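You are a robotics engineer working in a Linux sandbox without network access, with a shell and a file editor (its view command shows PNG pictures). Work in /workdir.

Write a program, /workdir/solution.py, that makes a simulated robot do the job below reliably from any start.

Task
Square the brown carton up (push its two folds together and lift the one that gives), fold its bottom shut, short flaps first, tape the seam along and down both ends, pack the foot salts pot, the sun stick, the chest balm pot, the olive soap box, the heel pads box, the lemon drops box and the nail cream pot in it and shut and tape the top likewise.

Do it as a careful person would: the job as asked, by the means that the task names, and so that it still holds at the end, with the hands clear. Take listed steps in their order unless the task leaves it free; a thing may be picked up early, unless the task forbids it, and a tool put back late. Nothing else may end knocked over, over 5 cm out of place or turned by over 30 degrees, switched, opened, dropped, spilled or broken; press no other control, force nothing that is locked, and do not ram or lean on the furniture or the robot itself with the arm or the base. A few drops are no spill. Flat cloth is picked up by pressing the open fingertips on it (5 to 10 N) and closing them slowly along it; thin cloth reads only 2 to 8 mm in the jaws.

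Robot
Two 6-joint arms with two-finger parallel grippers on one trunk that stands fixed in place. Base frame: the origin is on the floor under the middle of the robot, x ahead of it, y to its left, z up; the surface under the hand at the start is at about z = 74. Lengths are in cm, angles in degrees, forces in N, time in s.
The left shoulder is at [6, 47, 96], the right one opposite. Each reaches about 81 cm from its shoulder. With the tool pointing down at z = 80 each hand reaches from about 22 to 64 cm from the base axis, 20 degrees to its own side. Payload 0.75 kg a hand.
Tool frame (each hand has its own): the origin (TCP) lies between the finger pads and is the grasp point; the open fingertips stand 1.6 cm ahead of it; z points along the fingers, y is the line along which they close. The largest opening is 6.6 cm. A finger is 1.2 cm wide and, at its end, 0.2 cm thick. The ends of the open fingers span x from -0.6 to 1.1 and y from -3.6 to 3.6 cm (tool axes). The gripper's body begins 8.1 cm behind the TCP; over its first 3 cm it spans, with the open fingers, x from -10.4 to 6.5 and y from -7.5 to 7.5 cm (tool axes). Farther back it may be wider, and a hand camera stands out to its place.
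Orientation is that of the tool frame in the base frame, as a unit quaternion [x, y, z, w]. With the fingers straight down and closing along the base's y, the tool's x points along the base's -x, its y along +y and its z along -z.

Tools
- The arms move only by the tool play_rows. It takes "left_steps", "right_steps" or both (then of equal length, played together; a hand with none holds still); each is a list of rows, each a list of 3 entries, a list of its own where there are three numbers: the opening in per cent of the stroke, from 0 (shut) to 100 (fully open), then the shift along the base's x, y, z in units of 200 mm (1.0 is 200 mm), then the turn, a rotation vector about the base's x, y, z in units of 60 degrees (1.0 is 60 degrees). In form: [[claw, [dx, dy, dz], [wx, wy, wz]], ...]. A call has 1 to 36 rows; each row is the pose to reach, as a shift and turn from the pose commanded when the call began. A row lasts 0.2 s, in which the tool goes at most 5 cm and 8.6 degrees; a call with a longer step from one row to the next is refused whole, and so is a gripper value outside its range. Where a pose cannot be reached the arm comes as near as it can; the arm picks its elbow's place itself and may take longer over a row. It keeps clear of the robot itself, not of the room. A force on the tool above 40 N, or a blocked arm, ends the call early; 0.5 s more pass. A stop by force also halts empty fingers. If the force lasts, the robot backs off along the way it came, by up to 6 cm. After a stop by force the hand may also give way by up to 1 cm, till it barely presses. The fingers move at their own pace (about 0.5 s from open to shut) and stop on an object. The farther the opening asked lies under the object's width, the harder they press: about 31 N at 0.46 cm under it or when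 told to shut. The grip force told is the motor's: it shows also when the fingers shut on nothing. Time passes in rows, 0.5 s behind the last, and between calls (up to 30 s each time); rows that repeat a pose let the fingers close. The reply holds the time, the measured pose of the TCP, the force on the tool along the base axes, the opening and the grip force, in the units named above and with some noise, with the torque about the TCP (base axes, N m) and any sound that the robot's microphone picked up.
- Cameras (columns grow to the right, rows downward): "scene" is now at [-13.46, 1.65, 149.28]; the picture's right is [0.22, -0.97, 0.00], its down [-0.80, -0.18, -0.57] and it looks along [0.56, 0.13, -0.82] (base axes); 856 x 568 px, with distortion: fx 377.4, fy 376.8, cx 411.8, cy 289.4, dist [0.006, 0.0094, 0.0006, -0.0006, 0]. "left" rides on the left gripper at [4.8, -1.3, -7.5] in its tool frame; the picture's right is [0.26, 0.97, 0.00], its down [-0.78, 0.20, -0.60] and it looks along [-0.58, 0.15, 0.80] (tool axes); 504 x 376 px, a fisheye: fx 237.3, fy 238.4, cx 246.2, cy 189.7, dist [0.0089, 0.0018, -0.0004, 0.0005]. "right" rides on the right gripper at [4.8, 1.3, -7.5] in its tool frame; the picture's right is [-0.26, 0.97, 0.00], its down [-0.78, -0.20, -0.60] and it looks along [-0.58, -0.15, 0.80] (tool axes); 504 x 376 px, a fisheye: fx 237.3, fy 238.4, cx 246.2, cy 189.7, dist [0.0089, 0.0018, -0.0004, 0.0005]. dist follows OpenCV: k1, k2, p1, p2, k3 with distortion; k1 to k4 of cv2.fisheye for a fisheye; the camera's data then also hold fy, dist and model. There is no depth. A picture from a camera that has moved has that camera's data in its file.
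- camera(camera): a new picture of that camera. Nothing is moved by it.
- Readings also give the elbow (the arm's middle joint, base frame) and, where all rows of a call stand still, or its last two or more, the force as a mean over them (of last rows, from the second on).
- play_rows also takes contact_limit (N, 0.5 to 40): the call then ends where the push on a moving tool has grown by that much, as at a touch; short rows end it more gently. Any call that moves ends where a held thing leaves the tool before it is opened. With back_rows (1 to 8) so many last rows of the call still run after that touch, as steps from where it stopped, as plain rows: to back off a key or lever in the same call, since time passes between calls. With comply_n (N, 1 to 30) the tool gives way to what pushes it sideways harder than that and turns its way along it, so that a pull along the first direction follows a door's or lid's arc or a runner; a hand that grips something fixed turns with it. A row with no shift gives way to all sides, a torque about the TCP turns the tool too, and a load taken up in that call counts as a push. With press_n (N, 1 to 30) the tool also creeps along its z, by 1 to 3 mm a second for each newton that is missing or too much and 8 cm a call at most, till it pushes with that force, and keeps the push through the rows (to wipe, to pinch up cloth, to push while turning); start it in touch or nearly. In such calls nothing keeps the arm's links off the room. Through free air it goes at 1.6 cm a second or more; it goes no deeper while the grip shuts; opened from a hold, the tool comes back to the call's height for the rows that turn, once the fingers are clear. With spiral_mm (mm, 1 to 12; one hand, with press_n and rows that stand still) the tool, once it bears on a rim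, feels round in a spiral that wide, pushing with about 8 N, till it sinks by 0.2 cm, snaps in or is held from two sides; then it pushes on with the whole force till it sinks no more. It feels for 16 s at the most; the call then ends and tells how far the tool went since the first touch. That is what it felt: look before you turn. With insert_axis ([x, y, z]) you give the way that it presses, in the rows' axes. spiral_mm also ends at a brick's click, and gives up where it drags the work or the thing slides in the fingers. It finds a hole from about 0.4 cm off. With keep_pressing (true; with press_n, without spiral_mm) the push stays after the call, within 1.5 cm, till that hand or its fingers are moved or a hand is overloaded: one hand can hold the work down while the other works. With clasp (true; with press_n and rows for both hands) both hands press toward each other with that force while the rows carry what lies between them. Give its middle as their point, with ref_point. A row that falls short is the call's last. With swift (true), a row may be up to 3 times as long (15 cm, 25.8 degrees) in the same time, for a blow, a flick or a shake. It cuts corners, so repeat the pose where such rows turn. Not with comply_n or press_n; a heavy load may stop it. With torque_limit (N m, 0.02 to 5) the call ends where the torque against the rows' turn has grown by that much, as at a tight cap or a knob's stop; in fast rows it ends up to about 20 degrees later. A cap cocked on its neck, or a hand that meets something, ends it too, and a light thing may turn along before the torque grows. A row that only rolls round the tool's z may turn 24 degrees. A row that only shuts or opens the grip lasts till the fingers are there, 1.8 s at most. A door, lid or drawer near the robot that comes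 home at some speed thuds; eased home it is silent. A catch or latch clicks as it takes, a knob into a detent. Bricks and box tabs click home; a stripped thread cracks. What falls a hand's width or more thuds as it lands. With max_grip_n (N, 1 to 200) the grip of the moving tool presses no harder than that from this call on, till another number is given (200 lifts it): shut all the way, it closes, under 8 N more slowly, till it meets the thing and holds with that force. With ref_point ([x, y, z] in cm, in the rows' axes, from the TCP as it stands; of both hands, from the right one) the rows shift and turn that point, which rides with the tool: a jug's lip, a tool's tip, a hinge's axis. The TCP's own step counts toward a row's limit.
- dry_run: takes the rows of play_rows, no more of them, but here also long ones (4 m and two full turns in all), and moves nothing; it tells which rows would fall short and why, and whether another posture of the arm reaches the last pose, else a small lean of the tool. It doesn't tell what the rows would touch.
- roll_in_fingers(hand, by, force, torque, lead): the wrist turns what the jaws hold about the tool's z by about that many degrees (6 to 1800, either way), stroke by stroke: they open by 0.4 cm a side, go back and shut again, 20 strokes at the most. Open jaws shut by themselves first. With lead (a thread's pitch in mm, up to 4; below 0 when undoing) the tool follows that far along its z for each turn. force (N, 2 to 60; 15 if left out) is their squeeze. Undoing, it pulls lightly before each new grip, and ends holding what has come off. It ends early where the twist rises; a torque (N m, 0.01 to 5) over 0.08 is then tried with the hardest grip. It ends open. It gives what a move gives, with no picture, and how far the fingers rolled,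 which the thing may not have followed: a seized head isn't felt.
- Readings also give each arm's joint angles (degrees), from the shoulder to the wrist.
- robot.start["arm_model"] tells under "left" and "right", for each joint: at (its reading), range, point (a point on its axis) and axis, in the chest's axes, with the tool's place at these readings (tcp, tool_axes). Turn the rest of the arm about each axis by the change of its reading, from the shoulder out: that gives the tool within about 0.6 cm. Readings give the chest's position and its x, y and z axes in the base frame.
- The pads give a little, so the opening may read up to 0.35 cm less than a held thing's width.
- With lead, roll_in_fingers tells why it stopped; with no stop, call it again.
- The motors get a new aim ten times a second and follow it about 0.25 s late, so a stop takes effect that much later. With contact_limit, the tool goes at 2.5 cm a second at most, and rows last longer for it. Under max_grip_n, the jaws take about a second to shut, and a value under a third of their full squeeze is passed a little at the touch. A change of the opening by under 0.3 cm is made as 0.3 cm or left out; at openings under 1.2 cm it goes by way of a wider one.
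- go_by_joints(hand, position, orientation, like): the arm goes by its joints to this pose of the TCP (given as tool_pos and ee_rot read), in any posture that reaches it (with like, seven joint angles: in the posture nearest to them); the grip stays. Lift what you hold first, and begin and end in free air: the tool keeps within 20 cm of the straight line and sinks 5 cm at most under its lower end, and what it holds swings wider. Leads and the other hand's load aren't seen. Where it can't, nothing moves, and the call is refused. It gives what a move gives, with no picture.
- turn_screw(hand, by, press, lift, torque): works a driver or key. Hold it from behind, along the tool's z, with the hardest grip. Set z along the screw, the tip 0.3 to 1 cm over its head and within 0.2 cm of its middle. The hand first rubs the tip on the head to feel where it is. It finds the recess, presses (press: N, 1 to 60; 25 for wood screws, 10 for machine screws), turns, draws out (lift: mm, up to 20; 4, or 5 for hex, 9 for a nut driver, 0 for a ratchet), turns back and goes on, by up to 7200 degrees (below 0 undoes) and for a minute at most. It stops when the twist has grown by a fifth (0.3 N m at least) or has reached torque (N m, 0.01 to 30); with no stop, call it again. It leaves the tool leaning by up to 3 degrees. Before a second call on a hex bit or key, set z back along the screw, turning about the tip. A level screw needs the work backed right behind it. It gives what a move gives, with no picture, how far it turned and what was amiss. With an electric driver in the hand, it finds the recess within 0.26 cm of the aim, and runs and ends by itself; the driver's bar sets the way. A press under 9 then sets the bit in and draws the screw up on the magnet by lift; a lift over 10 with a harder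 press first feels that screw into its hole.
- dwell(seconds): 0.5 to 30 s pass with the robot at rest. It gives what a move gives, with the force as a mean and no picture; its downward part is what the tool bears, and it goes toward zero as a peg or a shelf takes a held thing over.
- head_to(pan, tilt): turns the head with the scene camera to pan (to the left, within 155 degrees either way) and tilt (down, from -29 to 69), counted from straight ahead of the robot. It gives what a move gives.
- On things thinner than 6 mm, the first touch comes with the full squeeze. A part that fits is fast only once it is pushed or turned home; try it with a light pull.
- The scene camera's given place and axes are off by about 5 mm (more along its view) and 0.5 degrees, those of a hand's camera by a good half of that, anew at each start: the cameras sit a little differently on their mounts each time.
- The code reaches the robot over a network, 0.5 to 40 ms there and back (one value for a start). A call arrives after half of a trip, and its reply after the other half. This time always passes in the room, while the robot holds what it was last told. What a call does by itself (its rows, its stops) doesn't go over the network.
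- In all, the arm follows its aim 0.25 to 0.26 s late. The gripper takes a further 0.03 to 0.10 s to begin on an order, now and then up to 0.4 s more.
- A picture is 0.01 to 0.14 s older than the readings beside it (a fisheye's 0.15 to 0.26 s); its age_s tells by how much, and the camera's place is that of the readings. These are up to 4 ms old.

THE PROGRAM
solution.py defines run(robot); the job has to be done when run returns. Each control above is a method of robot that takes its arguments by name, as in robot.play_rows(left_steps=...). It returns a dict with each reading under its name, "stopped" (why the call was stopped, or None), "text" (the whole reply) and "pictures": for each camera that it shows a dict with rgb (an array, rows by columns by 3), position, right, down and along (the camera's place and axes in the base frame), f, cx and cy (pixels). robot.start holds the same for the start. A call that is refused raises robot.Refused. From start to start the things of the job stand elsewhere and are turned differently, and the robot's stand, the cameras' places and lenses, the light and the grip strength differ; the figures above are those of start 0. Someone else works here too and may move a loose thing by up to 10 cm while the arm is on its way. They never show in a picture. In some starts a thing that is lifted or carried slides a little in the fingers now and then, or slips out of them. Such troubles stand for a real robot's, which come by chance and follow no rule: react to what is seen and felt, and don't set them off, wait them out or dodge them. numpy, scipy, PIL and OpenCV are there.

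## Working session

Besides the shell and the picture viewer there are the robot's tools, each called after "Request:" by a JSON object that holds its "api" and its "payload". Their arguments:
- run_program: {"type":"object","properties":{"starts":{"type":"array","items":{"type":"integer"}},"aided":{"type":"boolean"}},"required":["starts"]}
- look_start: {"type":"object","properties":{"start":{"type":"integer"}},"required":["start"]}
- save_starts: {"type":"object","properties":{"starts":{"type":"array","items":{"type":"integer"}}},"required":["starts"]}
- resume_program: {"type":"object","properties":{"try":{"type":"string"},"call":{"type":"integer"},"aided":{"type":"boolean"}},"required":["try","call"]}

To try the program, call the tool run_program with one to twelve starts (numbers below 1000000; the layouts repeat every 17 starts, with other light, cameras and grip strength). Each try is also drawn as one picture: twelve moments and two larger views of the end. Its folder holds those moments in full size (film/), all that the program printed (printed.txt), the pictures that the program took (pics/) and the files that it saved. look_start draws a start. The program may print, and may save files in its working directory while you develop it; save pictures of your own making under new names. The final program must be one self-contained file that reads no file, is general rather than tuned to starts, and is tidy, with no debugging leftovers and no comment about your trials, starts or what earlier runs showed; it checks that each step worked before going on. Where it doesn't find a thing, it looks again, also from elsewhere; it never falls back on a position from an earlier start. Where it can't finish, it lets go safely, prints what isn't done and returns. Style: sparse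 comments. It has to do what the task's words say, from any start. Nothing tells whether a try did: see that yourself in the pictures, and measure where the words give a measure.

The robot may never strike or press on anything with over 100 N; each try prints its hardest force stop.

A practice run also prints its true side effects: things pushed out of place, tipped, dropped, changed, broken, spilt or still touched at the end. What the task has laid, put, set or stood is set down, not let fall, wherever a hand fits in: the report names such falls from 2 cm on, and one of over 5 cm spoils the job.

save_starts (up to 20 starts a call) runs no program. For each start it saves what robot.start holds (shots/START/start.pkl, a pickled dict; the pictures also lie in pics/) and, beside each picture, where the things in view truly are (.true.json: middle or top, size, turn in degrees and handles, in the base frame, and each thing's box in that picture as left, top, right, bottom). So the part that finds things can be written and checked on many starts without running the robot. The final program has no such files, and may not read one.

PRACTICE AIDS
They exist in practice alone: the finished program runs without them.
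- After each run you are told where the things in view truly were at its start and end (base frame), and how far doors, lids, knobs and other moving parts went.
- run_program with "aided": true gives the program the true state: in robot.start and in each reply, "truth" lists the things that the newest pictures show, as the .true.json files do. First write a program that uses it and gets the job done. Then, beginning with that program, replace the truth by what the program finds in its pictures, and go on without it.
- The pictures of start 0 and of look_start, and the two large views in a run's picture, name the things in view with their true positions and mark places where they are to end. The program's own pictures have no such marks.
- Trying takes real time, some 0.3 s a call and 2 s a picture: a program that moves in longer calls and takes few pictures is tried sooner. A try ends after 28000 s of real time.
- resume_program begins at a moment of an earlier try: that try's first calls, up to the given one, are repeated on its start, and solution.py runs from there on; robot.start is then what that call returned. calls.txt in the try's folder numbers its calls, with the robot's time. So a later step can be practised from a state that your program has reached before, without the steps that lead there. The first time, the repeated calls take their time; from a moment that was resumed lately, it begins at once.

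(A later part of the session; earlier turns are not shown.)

View /workdir/v/a.png

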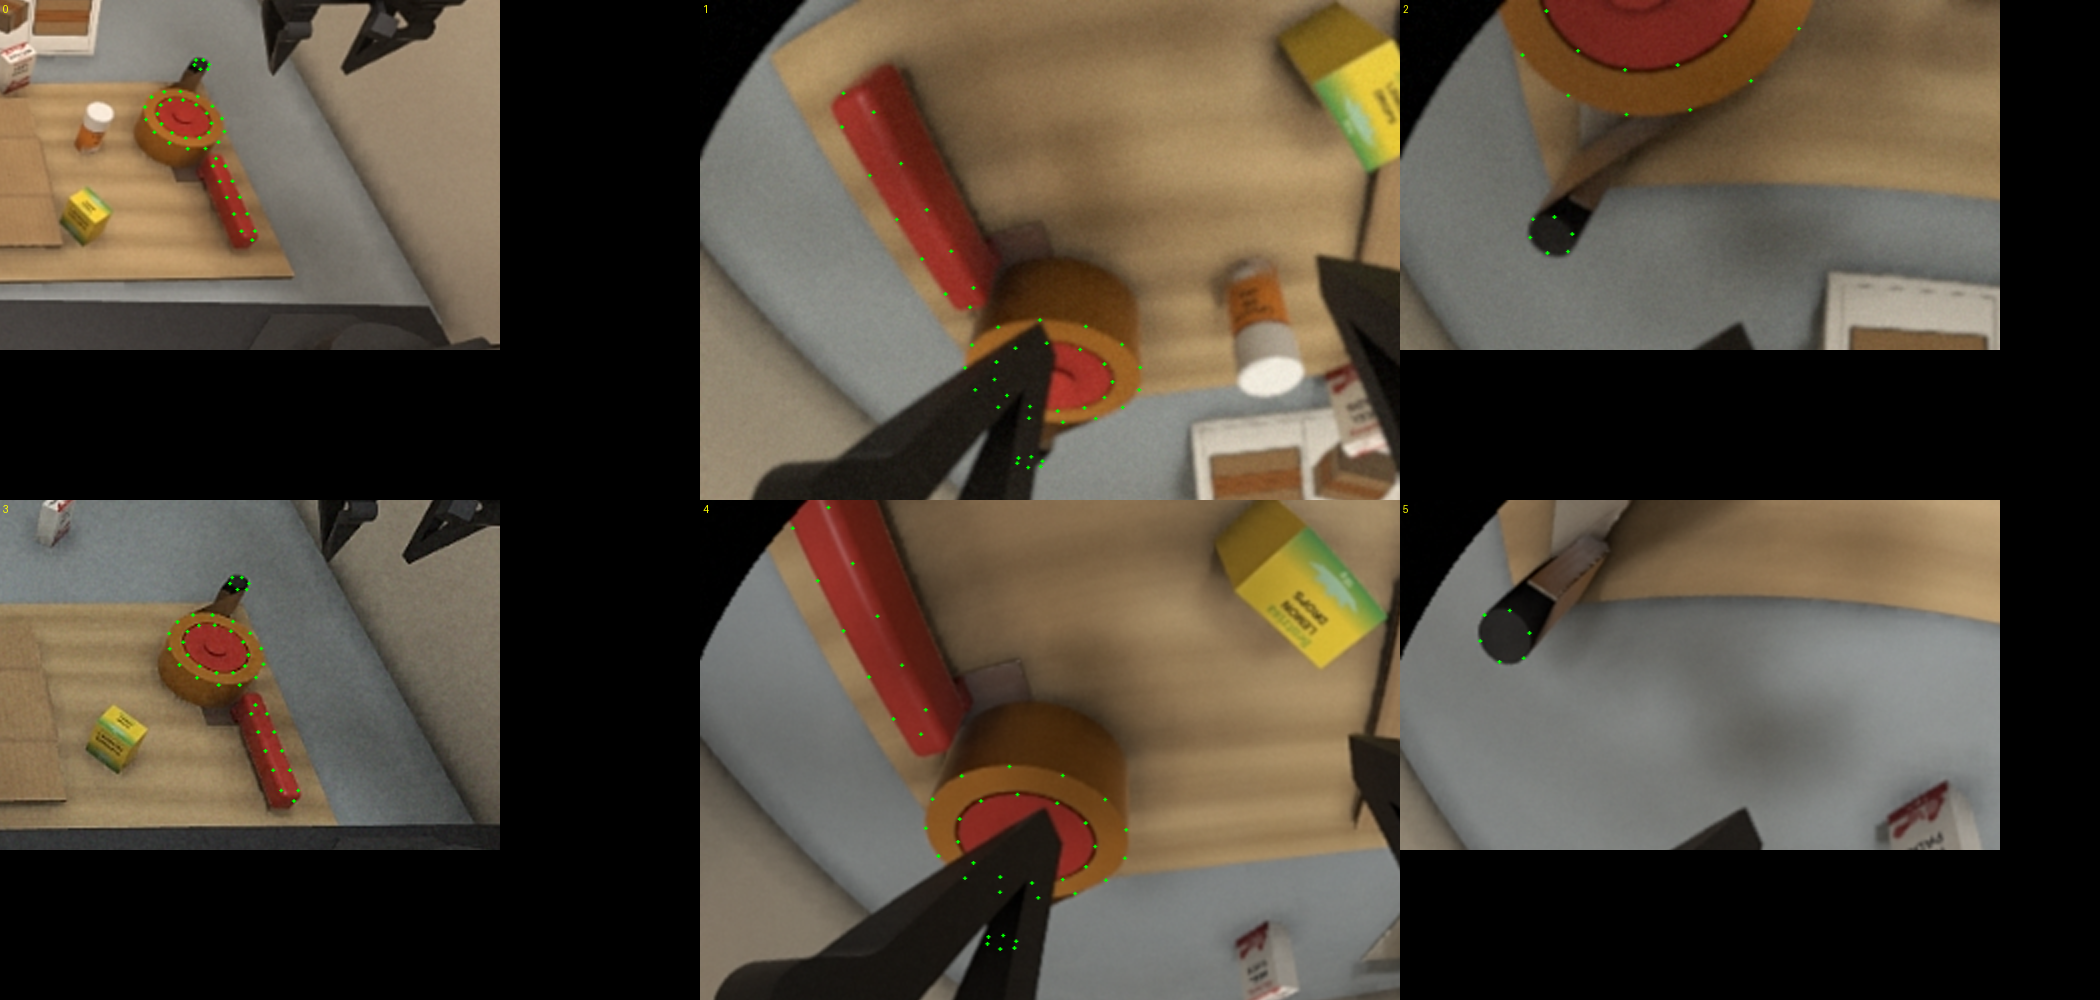

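```bash
cd /workdir && ls && wc -l src/*.py && cat src/a_geom.py src/b_space.py
```

```text
L.py
c1.py
c10.py
c11.py
c2.py
c3.py
c4.py
c5.py
c6.py
c7.py
c8.py
c9.py
cal62.pkl
cal62b.pkl
e2.py
fake.py
lib0.py
mk2.py
mont.py
old
pics
runs
shots
solution.py
src
start0
t1.py
tools.py
v
   88 src/a_geom.py
  149 src/b_space.py
  296 src/c_arm.py
   87 src/d_fit.py
   52 src/dev.py
   92 src/e_calib.py
  147 src/f_items.py
   32 src/j_job.py
  943 total
"""Squares up, folds, tapes, packs and seals a carton with two soft arms. Units: cm, degrees, N."""
import functools
import itertools
import math
from collections import namedtuple

import cv2
import numpy as np
from scipy.optimize import least_squares
from scipy.spatial.distance import cdist
from scipy.spatial.transform import Rotation

SIDE = {'left': 1, 'right': -1}
X, Y, Z = np.eye(3)
Pose = namedtuple('Pose', 'p R grip push', defaults=(None, None))


class Failed(Exception):
    pass


# ---------------------------------------------------------------- geometry

def vec(*a):
    return np.array(a, float)


def unit(v):
    return np.asarray(v, float) / np.linalg.norm(v)


def sin(a):
    return np.sin(np.radians(a))


def cos(a):
    return np.cos(np.radians(a))


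def atan(y, x):
    return np.degrees(np.arctan2(y, x))


def wrap(a, period=360):
    return (a + period / 2) % period - period / 2


def turn(rotvec):
    return Rotation.from_rotvec(np.radians(rotvec)).as_matrix()


def turn_of(R):
    return np.degrees(Rotation.from_matrix(R).as_rotvec())


def rx(a):
    c, s = math.cos(math.radians(a)), math.sin(math.radians(a))
    return np.array([[1, 0, 0], [0, c, -s], [0, s, c]])


def ry(a):
    c, s = math.cos(math.radians(a)), math.sin(math.radians(a))
    return np.array([[c, 0, s], [0, 1, 0], [-s, 0, c]])


def rz(a):
    c, s = math.cos(math.radians(a)), math.sin(math.radians(a))
    return np.array([[c, -s, 0], [s, c, 0], [0, 0, 1]])


def frame(z, y):
    z = unit(z)
    y = unit(y - z * (y @ z))
    return np.column_stack([np.cross(y, z), y, z])


DOWN = frame(-Z, Y)
TIP = 1.6


def tip_at(point, R, grip=None, push=None):
    return Pose(np.asarray(point, float) - TIP * R[:, 2], R, grip, push)


def shifted(pose, by):
    return pose._replace(p=pose.p + by)




# ---------------------------------------------------------------- clearance

TABLE, BOARD = 74.0, 74.9
Block = namedtuple('Block', 'centre axes half')
PALM = np.array([(x, y, -9.6, 1.5) for x in (-1, 1) for y in np.linspace(-5.8, 5.8, 6)] +
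                [(3, 0, -9.6, 1.6), (5.1, 0, -8.4, 1.9), (-5, 0, -13.5, 1.6), (-8.4, 0, -12, 2.5), (-10, 0, -13.3, 2.5),
                 (0, 0, -13, 3.2), (0, 0, -16.5, 3.4), (0, 0, -20, 3.8)])
FINGERS = np.array([(x * (.5 + .13 * d), y * (.1 + .2 * d), TIP - d, .1 + .2 * d)
                    for d in (.1, 1, 2, 3.2, 4.6, 6.4) for y in (1, -1) for x in (1, -1)])


def between_corners(low, high):
    return Block((vec(*low) + high) / 2, np.eye(3), (vec(*high) - low) / 2)


def furniture(middle):
    """Table, platform, the arms' feet and the booth's walls, for a booth round that y."""
    return [between_corners(*corners) for corners in (
        ((-50, -99, 0), (120, 99, TABLE)), ((-50, -99, 0), (18.8, 99, 83.3)),
        ((0, 40, 0), (13, 54, 99)), ((0, -54, 0), (13, -40, 99)),
        ((-50, middle + 62.5, 0), (120, 150, 200)), ((-50, -150, 0), (120, middle - 62.5, 200)))]


def hand_balls(pose, grip, fingers=True):
    """The hand as balls, each a row of its middle and radius."""
    balls = np.vstack([PALM, FINGERS + np.outer(np.sign(FINGERS[:, 1]), (0, grip / 2, 0, 0))]) if fingers else PALM
    return carried(balls, pose)


def carried(balls, pose):
    return np.column_stack([pose.p + balls[:, :3] @ pose.R.T, balls[:, 3]])


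def gap(balls, blocks):
    if not blocks:
        return np.inf
    centre, axes, half = map(np.array, zip(*blocks))
    d = np.abs((balls[:, :3] - centre[:, None]) @ axes) - half[:, None]
    return (np.sqrt((np.maximum(d, 0) ** 2).sum(2)) + np.minimum(d.max(2), 0) - balls[:, 3]).min()


def gap_between(a, b):
    return (cdist(a[:, :3], b[:, :3]) - a[:, 3:] - b[:, 3]).min()


def route(free, a, b):
    """Joint postures from a to b between which the arm is free, or None."""
    def clear(u, v):
        n = math.ceil(np.abs(v - u).max() / 2.5) + 1
        return all(free(u + (v - u) * i / n) for i in sorted(range(1, n), key=lambda i: -(i & -i)))

    def length(*way):
        return np.linalg.norm(np.diff([a, *way, b], axis=0) * (2, 2, 2, 1, 1, .5), axis=1).sum()

    if clear(a, b):
        return [b]
    rng = np.random.default_rng(0)
    spread = rng.uniform(6, 35, (500, 1)) * (1, 1, 1, 1.3, 1.3, 1.5)
    vias = a + (b - a) * rng.uniform(-.1, 1.1, (500, 1)).clip(0, 1) + rng.normal(0, spread)
    from_a, to_b = [], []
    for via in sorted(filter(free, vias), key=length):
        first, second = clear(a, via), clear(via, b)
        if first and second:
            return [via, b]
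        from_a += [via] * first
        to_b += [via] * second
        if min(len(from_a), len(to_b)) > 15:
            break
    for u, v in sorted(itertools.product(from_a[:20], to_b[:20]), key=lambda pair: length(*pair)):
        if clear(u, v):
            return [u, v, b]
    return None


# ---------------------------------------------------------------- cameras

def lens(side):
    """A hand camera's place and axes (right, down, along) in the tool frame."""
    k = SIDE[side]
    return vec(4.8, -1.3 * k, -7.5), upright(np.column_stack([(.26 * k, .97, 0), (-.78, .2 * k, -.6), (-.58, .15 * k, .8)]))


def upright(axes):
    u, _, v = np.linalg.svd(axes)
    return u @ v


def disc(radius):
    return cv2.getStructuringElement(cv2.MORPH_ELLIPSE, (2 * radius + 1,) * 2)


class View:
    def __init__(self, picture, wood=None):
        self.rgb, self.wood, self.hues = picture['rgb'], wood, {}
        self.p = vec(*picture['position'])
        self.R = upright(np.column_stack([picture[k] for k in ('right', 'down', 'along')]))
        self.focal = vec(picture['f'], picture['fy'])
        self.middle = vec(picture['cx'], picture['cy'])
        self.dist = vec(*picture['dist'])
        self.fisheye = picture['model'] == 'fisheye'
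        level = np.log(cv2.GaussianBlur(self.rgb.astype(np.float32), (0, 0), .7) + 12)
        red, green, blue = np.moveaxis(level, -1, 0)
        self.tone = np.dstack([level.mean(2), 2 * (red - green), 1.5 * (green - blue)])
        dark = self.rgb.max(2) < .36 * np.percentile(self.rgb.max(2), 90)
        self.clear = 1 - cv2.dilate(cv2.morphologyEx(dark.astype(np.uint8), cv2.MORPH_OPEN, disc(5)), disc(3))

    def slopes(self):
        dx, dy = (cv2.Sobel(self.tone, cv2.CV_32F, *order, scale=1 / 8) * self.clear[..., None] for order in ((1, 0), (0, 1)))
        return np.dstack([(dx * dx).sum(2), (dx * dy).sum(2), (dy * dy).sum(2)])

    def hue(self, names):
        if not self.hues:
            self.hues = {(name,): share for name, share in hue_maps(self, self.wood).items()}
        if names not in self.hues:
            self.hues[names] = np.where(self.clear, sum(self.hues[name,] for name in names), np.float32(.3))
        return self.hues[names]

    def nudged(self, error):
        return self.p + error[:3], turn(error[3:]) @ self.R

    def project(self, points, eye=None):
        p, R = eye or (self.p, self.R)
        x, y, z = np.moveaxis((np.asarray(points, float) - p) @ R, -1, 0)
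        k = self.dist
        if self.fisheye:
            r = np.hypot(x, y) + 1e-9
            t = np.arctan2(r, z)
            s = t * (1 + t ** 2 * (k[0] + t ** 2 * (k[1] + t ** 2 * (k[2] + t ** 2 * k[3])))) / r
            u, v = x * s, y * s
        else:
            x, y = x / np.maximum(z, 1e-3), y / np.maximum(z, 1e-3)
            r2 = np.minimum(x * x + y * y, 4)
            s = 1 + r2 * (k[0] + r2 * (k[1] + r2 * k[4]))
            u = x * s + 2 * k[2] * x * y + k[3] * (r2 + 2 * x * x)
            v = y * s + k[2] * (r2 + 2 * y * y) + 2 * k[3] * x * y
        return np.stack([u, v], -1) * self.focal + self.middle

    def rays(self, pixels):
        K = np.array([[self.focal[0], 0, self.middle[0]], [0, self.focal[1], self.middle[1]], [0, 0, 1]])
        undo = cv2.fisheye.undistortPoints if self.fisheye else cv2.undistortPoints
        flat = undo(np.asarray(pixels, float).reshape(-1, 1, 2), K, self.dist)[:, 0]
        return np.column_stack([flat, np.ones(len(flat))]) @ self.R.T

    def on_level(self, pixels, z):
        d = self.rays(pixels)
        return self.p + d * ((z - self.p[2]) / d[:, 2:])
```

```bash
cd /workdir && cat src/c_arm.py
```

```text
# ---------------------------------------------------------------- arms

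LOW = vec(-175, -104, 14, -175, -105, -175)
HIGH = vec(175, 70, 178, 175, 126, 175)
FRICTION = vec(.13, .66, .38, .15, .18, .2)
STIFFNESS = np.radians(vec(80, 80, 80, 40, 40, 10))
STROKE = 6.59
SPEED, SPIN = 3.5, 7.5
STRAIGHT_WRIST = 9


def forward(side, q):
    """Tool position, tool axes and the six joints' axes and places."""
    k = -SIDE[side]
    R0 = rz(k * q[0])
    R1 = R0 @ ry(q[1])
    R2 = R1 @ ry(q[2])
    R3 = R2 @ rz(k * q[3])
    R5 = R3 @ ry(q[4]) @ rz(k * q[5])
    shoulder = vec(6, -47 * k, 96)
    elbow = shoulder + R1 @ (5.955, 0, 30)
    wrist = elbow + 30 * R2[:, 2]
    axes = np.array([k * Z, R0[:, 1], R0[:, 1], k * R2[:, 2], R3[:, 1], k * R5[:, 2]])
    return wrist + 20 * R5[:, 2], R5, axes, np.array([shoulder, shoulder, elbow, wrist, wrist, wrist])


def inverse(side, p, R):
    """The joint angles that reach a pose, with the wrist bent either way."""
    w = p - 20 * R[:, 2] - vec(6, 47 * SIDE[side], 96)
    upper, fore = 30.585, 30.0
    c = (w @ w - upper ** 2 - fore ** 2) / (2 * upper * fore)
    if c > 1:
        return []
    bend = math.degrees(math.acos(max(-1, c)))
    q0 = atan(w[1], w[0])
    q1 = atan(math.hypot(w[0], w[1]), w[2]) - atan(fore * sin(bend), upper + fore * cos(bend)) - 11.22
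    q2 = bend + 11.22
    M = (rz(q0) @ ry(q1 + q2)).T @ R
    q3, q4, q5 = atan(M[1, 2], M[0, 2]), atan(math.hypot(M[0, 2], M[1, 2]), M[2, 2]), atan(M[2, 1], -M[2, 0])
    k = -SIDE[side]
    return [vec(k * q0, q1, q2, k * q3 + flip, sign * q4, k * q5 + flip) for sign, flip in ((1, 0), (-1, 180))]


def room(q):
    return min((q - LOW).min(), (HIGH - q).min())


def between(a, b, t):
    push = None
    if a.push is not None or b.push is not None:
        f0, f1 = (np.zeros(3) if e.push is None else e.push[0] for e in (a, b))
        push = f0 + (f1 - f0) * t, (b.push or a.push)[1]
    return Pose(a.p + (b.p - a.p) * t, turn(turn_of(b.R @ a.R.T) * t) @ a.R, b.grip, push)


def pushing(pose):
    return 0 if pose.push is None else np.linalg.norm(pose.push[0])


def steps_between(a, b, speed=SPEED, spin=SPIN):
    return max(1, math.ceil(max(np.linalg.norm(b.p - a.p) / speed, np.linalg.norm(turn_of(b.R @ a.R.T)) / spin) - 1e-6))


def filled(way):
    return [between(a, b, t) for a, b in zip(way, way[1:]) for t in np.linspace(0, 1, steps_between(a, b) + 1)[1:]]


class Arm:
    """One arm. Poses are true ones; commands lead them by the sag, friction and push that the soft joints need."""

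    def __init__(self, side, reading):
        self.side, self.sign = side, SIDE[side]
        self.offset, self.mount, self.bias = np.zeros((3, 6))
        self.load, self.holds = None, np.zeros((0, 4))
        self.read(reading)
        self.grip = self.opening
        self.restart()

    def read(self, reading):
        self.joints = np.delete(vec(*reading[self.side + '_joint angles']), 2)
        self.opening = reading[self.side + '_opening']

    def restart(self):
        self.sent = Pose(*forward(self.side, self.joints)[:2])
        self.q, self.aim, self.slip, self.adrift = self.joints, self.pose, np.zeros(6), True

    def pose_at(self, q):
        return Pose(*forward(self.side, q + self.offset)[:2])

    @property
    def pose(self):
        return self.pose_at(self.joints)

    @property
    def tip(self):
        return self.pose.p + TIP * self.pose.R[:, 2]

    def postures(self, pose, least=0):
        return [q for q in (wrap(q - self.offset) for q in inverse(self.side, pose.p, pose.R)) if room(q) > least]

    def posture(self, pose, near, least=0):
        return min(self.postures(pose, least), key=lambda q: np.abs(q - near).max(), default=None)

    def follow(self, q, way):
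        """The postures along poses that come after q, and how far they stay from the joints' ends and from a flip."""
        postures, least = [q], room(q)
        for pose in filled([self.pose_at(q), *way]):
            following = self.posture(pose, q, -180)
            if following is None:
                return postures, -99
            least, q = min(least, room(following), 45 - np.abs(following - q).max()), following
            postures.append(q)
        return postures, least

    def balls(self, q, grip=None):
        p, R, _, places = forward(self.side, q + self.offset)
        forearm = np.column_stack([places[2] + np.outer(np.arange(7) / 7, places[3] - places[2]), [5.3] + [3.8] * 6])
        pose = Pose(p, R)
        return np.vstack([hand_balls(pose, self.grip if grip is None else grip), forearm, carried(self.holds, pose)])

    def eye(self, view, joints, errors=None):
        """Where the hand's camera truly was for a view."""
        offset, mount = (self.offset, self.mount) if errors is None else (errors[:6], errors[6:])
        (p0, R0), (p, R) = forward(self.side, joints)[:2], forward(self.side, joints + offset)[:2]
        return p + R @ (R0.T @ (view.p - p0) + mount[:3]), R @ turn(mount[3:]) @ R0.T @ view.R

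    def give(self, q, force, point):
        """How far the joints yield to a force on a point of the tool."""
        p, R, axes, places = forward(self.side, q + self.offset)
        return np.cross(axes, p + R @ point - places) @ force / 100 / STIFFNESS

    def sag(self, q):
        sag = self.bias + vec(0, .026 * (q[1] - 8), .25, 0, 0, 0)
        return sag if self.load is None else sag + self.give(q, -self.load[0] * Z, self.load[1])

    def command(self, pose):
        q = self.posture(pose, self.q, -3)
        self.slip = np.clip(self.slip + (q - self.q) / .25, -1, 1)
        self.q, self.aim = q, pose
        if pose.grip is not None:
            self.grip = pose.grip
        lead = FRICTION * self.slip - self.sag(q)
        if pose.push is not None:
            lead += self.give(q, *pose.push)
        return Pose(*forward(self.side, q + lead)[:2], self.grip)

    def learn(self):
        """In free air: takes the error that is left into the bias, and returns it in cm."""
        error = self.joints - self.q
        if np.abs(error).max() < 6:
            self.bias = self.bias + error
            self.slip = np.where(np.abs(error) > .15, -np.sign(error), self.slip)
        return np.linalg.norm(self.pose.p - self.aim.p)


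class Body:
    def __init__(self, robot):
        self.robot = robot
        self.arms = {side: Arm(side, robot.start) for side in SIDE}
        self.left, self.right = self.arms['left'], self.arms['right']
        self.head = np.zeros(6)
        self.furniture = furniture(0)
        self.things = {}
        self.sounds = []

    def other(self, arm):
        return self.right if arm is self.left else self.left

    def obstacles(self, *but):
        return self.furniture + [block for name, block in self.things.items() if name not in but]

    def take(self, reply):
        cut_short = bool(reply['stopped']) or any('out of reach' in key for key in reply)
        for arm in self.arms.values():
            arm.read(reply)
            if cut_short:
                arm.restart()
        self.sounds += str(reply.get('heard') or '').replace(',', ' ').split()
        return not cut_short

    def go(self, speed=SPEED, spin=SPIN, hold=0, options=None, **ways):
        """Moves straight through poses, given for left, right or both. Ways of equal length keep step."""
        ways = {s: [self.arms[s].aim] + ([w] if isinstance(w, Pose) else list(w)) for s, w in ways.items()}
        counts = {s: [max(steps_between(a, b, speed, spin), math.ceil((pushing(b) - pushing(a)) / 2))
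                      for a, b in zip(w, w[1:])] for s, w in ways.items()}
        if len({len(w) for w in ways.values()}) == 1:
            counts = dict.fromkeys(ways, np.max(list(counts.values()), 0))
        poses = {s: [between(a, b, (i + 1) / n) if i + 1 < n else b for a, b, n in zip(w, w[1:], counts[s]) for i in range(n)]
                 for s, w in ways.items()}
        for s, way in poses.items():
            for pose in way:
                if not self.arms[s].postures(pose, -3):
                    raise Failed(f'the {s} arm does not reach {pose.p.round()}')
        last = {s: self.arms[s].sent for s in ways}
        rows = []
        for i in range(max(map(len, poses.values())) + hold):
            now = {s: self.arms[s].command(w[min(i, len(w) - 1)]) for s, w in poses.items()}
            n = max(steps_between(last[s], now[s], 4.9, 8.4) for s in now)
            rows += [{s: between(last[s], now[s], (j + 1) / n) for s in now} for j in range(n)]
            last = now
        return all(self.play(rows[i:i + 36], options or {}) for i in range(0, len(rows), 36))

    def move(self, arm, way, **how):
        return self.go(**{arm.side: way}, **how)

    def play(self, rows, options):
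        steps = {}
        for side in rows[0]:
            sent = self.arms[side].sent
            steps[side + '_steps'] = [[float(np.clip(100 * r[side].grip / STROKE, 0, 100)),
                                       ((r[side].p - sent.p) / 20).tolist(),
                                       (turn_of(r[side].R @ sent.R.T) / 60).tolist()] for r in rows]
        reply = self.robot.play_rows(**steps, **options)
        for side, row in rows[-1].items():
            self.arms[side].sent = row
        return self.take(reply)

    def settle(self, *arms, within=.2):
        for _ in range(2):
            off = [arm for arm in arms if arm.learn() > within]
            if not off:
                break
            self.go(**{arm.side: arm.aim for arm in off})

    def hop(self, arm, q):
        """A short move by the joints: it crosses the straight wrist, and makes the commanded pose known again."""
        p, R = forward(arm.side, q)[:2]
        done = self.take(self.robot.go_by_joints(hand=arm.side, position=p.tolist(), like=np.insert(q, 2, 0).tolist(),
                                                 orientation=Rotation.from_matrix(R).as_quat().tolist()))
        if done:
            arm.sent, arm.q, arm.aim, arm.bias, arm.adrift = Pose(p, R), q, arm.pose_at(q), np.zeros(6), False
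        return done

    def best_posture(self, arm, pose, ahead=()):
        """The posture at a pose that suits the poses ahead, with its worth."""
        walls = self.furniture[2:]
        options = [(-99, None)]
        for q in arm.postures(pose):
            postures, least = arm.follow(q, ahead)
            if least > 0 and min(gap(arm.balls(posture), walls) for posture in postures[::2]) > .5:
                options.append((min(least, 15) - np.abs(q - arm.q).max() / 40, q))
        return max(options, key=lambda option: option[0])

    def travel(self, arm, pose, ahead=()):
        """Goes to a pose round everything that is known."""
        goal = self.best_posture(arm, pose, ahead)[1]
        if goal is None:
            raise Failed(f'the {arm.side} arm does not reach {pose.p.round()}')
        blocks, other = self.obstacles(), self.other(arm).balls(self.other(arm).q)
        grip = arm.grip if pose.grip is None else pose.grip

        def clearance(q):
            balls = arm.balls(q, grip)
            return min(gap(balls, blocks), gap_between(balls, other) - 1)

        ends = [(q, clearance(q) - .3) for q in (arm.q, goal)]

        def free(q):
            need = min(3, *(least + np.abs(q - end).max() / 15 for end, least in ends))
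            return room(q) > min(2, room(arm.q), room(goal)) - .1 and clearance(q) > need

        stops = route(free, arm.q, goal)
        if stops is None:
            raise Failed(f'the {arm.side} arm finds no way to {pose.p.round()}')
        way = [a + (b - a) * t for a, b in zip([arm.q] + stops, stops)
               for t in np.linspace(0, 1, math.ceil(np.abs(b - a).max() / 1.5) + 1)[1:]] or [goal]
        if np.abs(goal - arm.q).max() > 30:
            arm.bias = np.zeros(6)
        if not self.along(arm, way, grip):
            raise Failed(f'the {arm.side} arm was stopped on its way')
        if arm.adrift:
            self.hop(arm, goal)
        self.move(arm, pose)

    def along(self, arm, way, grip):
        poses, last = [], arm.q
        for q, following in zip(way, way[1:] + [None]):
            if following is not None and abs(q[4]) < STRAIGHT_WRIST:
                continue
            pose = arm.pose_at(q)._replace(grip=grip)
            if q[4] * last[4] < 0 or np.abs(q - last).max() > 14:
                if (poses and not self.move(arm, poses)) or not self.hop(arm, q):
                    return False
                poses, last = [], q
            elif following is None or abs(following[4]) < STRAIGHT_WRIST or np.abs(following - last).max() > 12 or \
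                    steps_between(arm.pose_at(last), arm.pose_at(following), 4.4, 8) > 1:
                poses, last = poses + [pose], q
        return not poses or self.move(arm, poses, speed=4.5, spin=8.1)

    def look(self, arm=None):
        camera = arm.side if arm else 'scene'
        view = View(self.robot.camera(camera=camera)['pictures'][camera])
        view.p, view.R = arm.eye(view, arm.joints) if arm else view.nudged(self.head)
        return view
```

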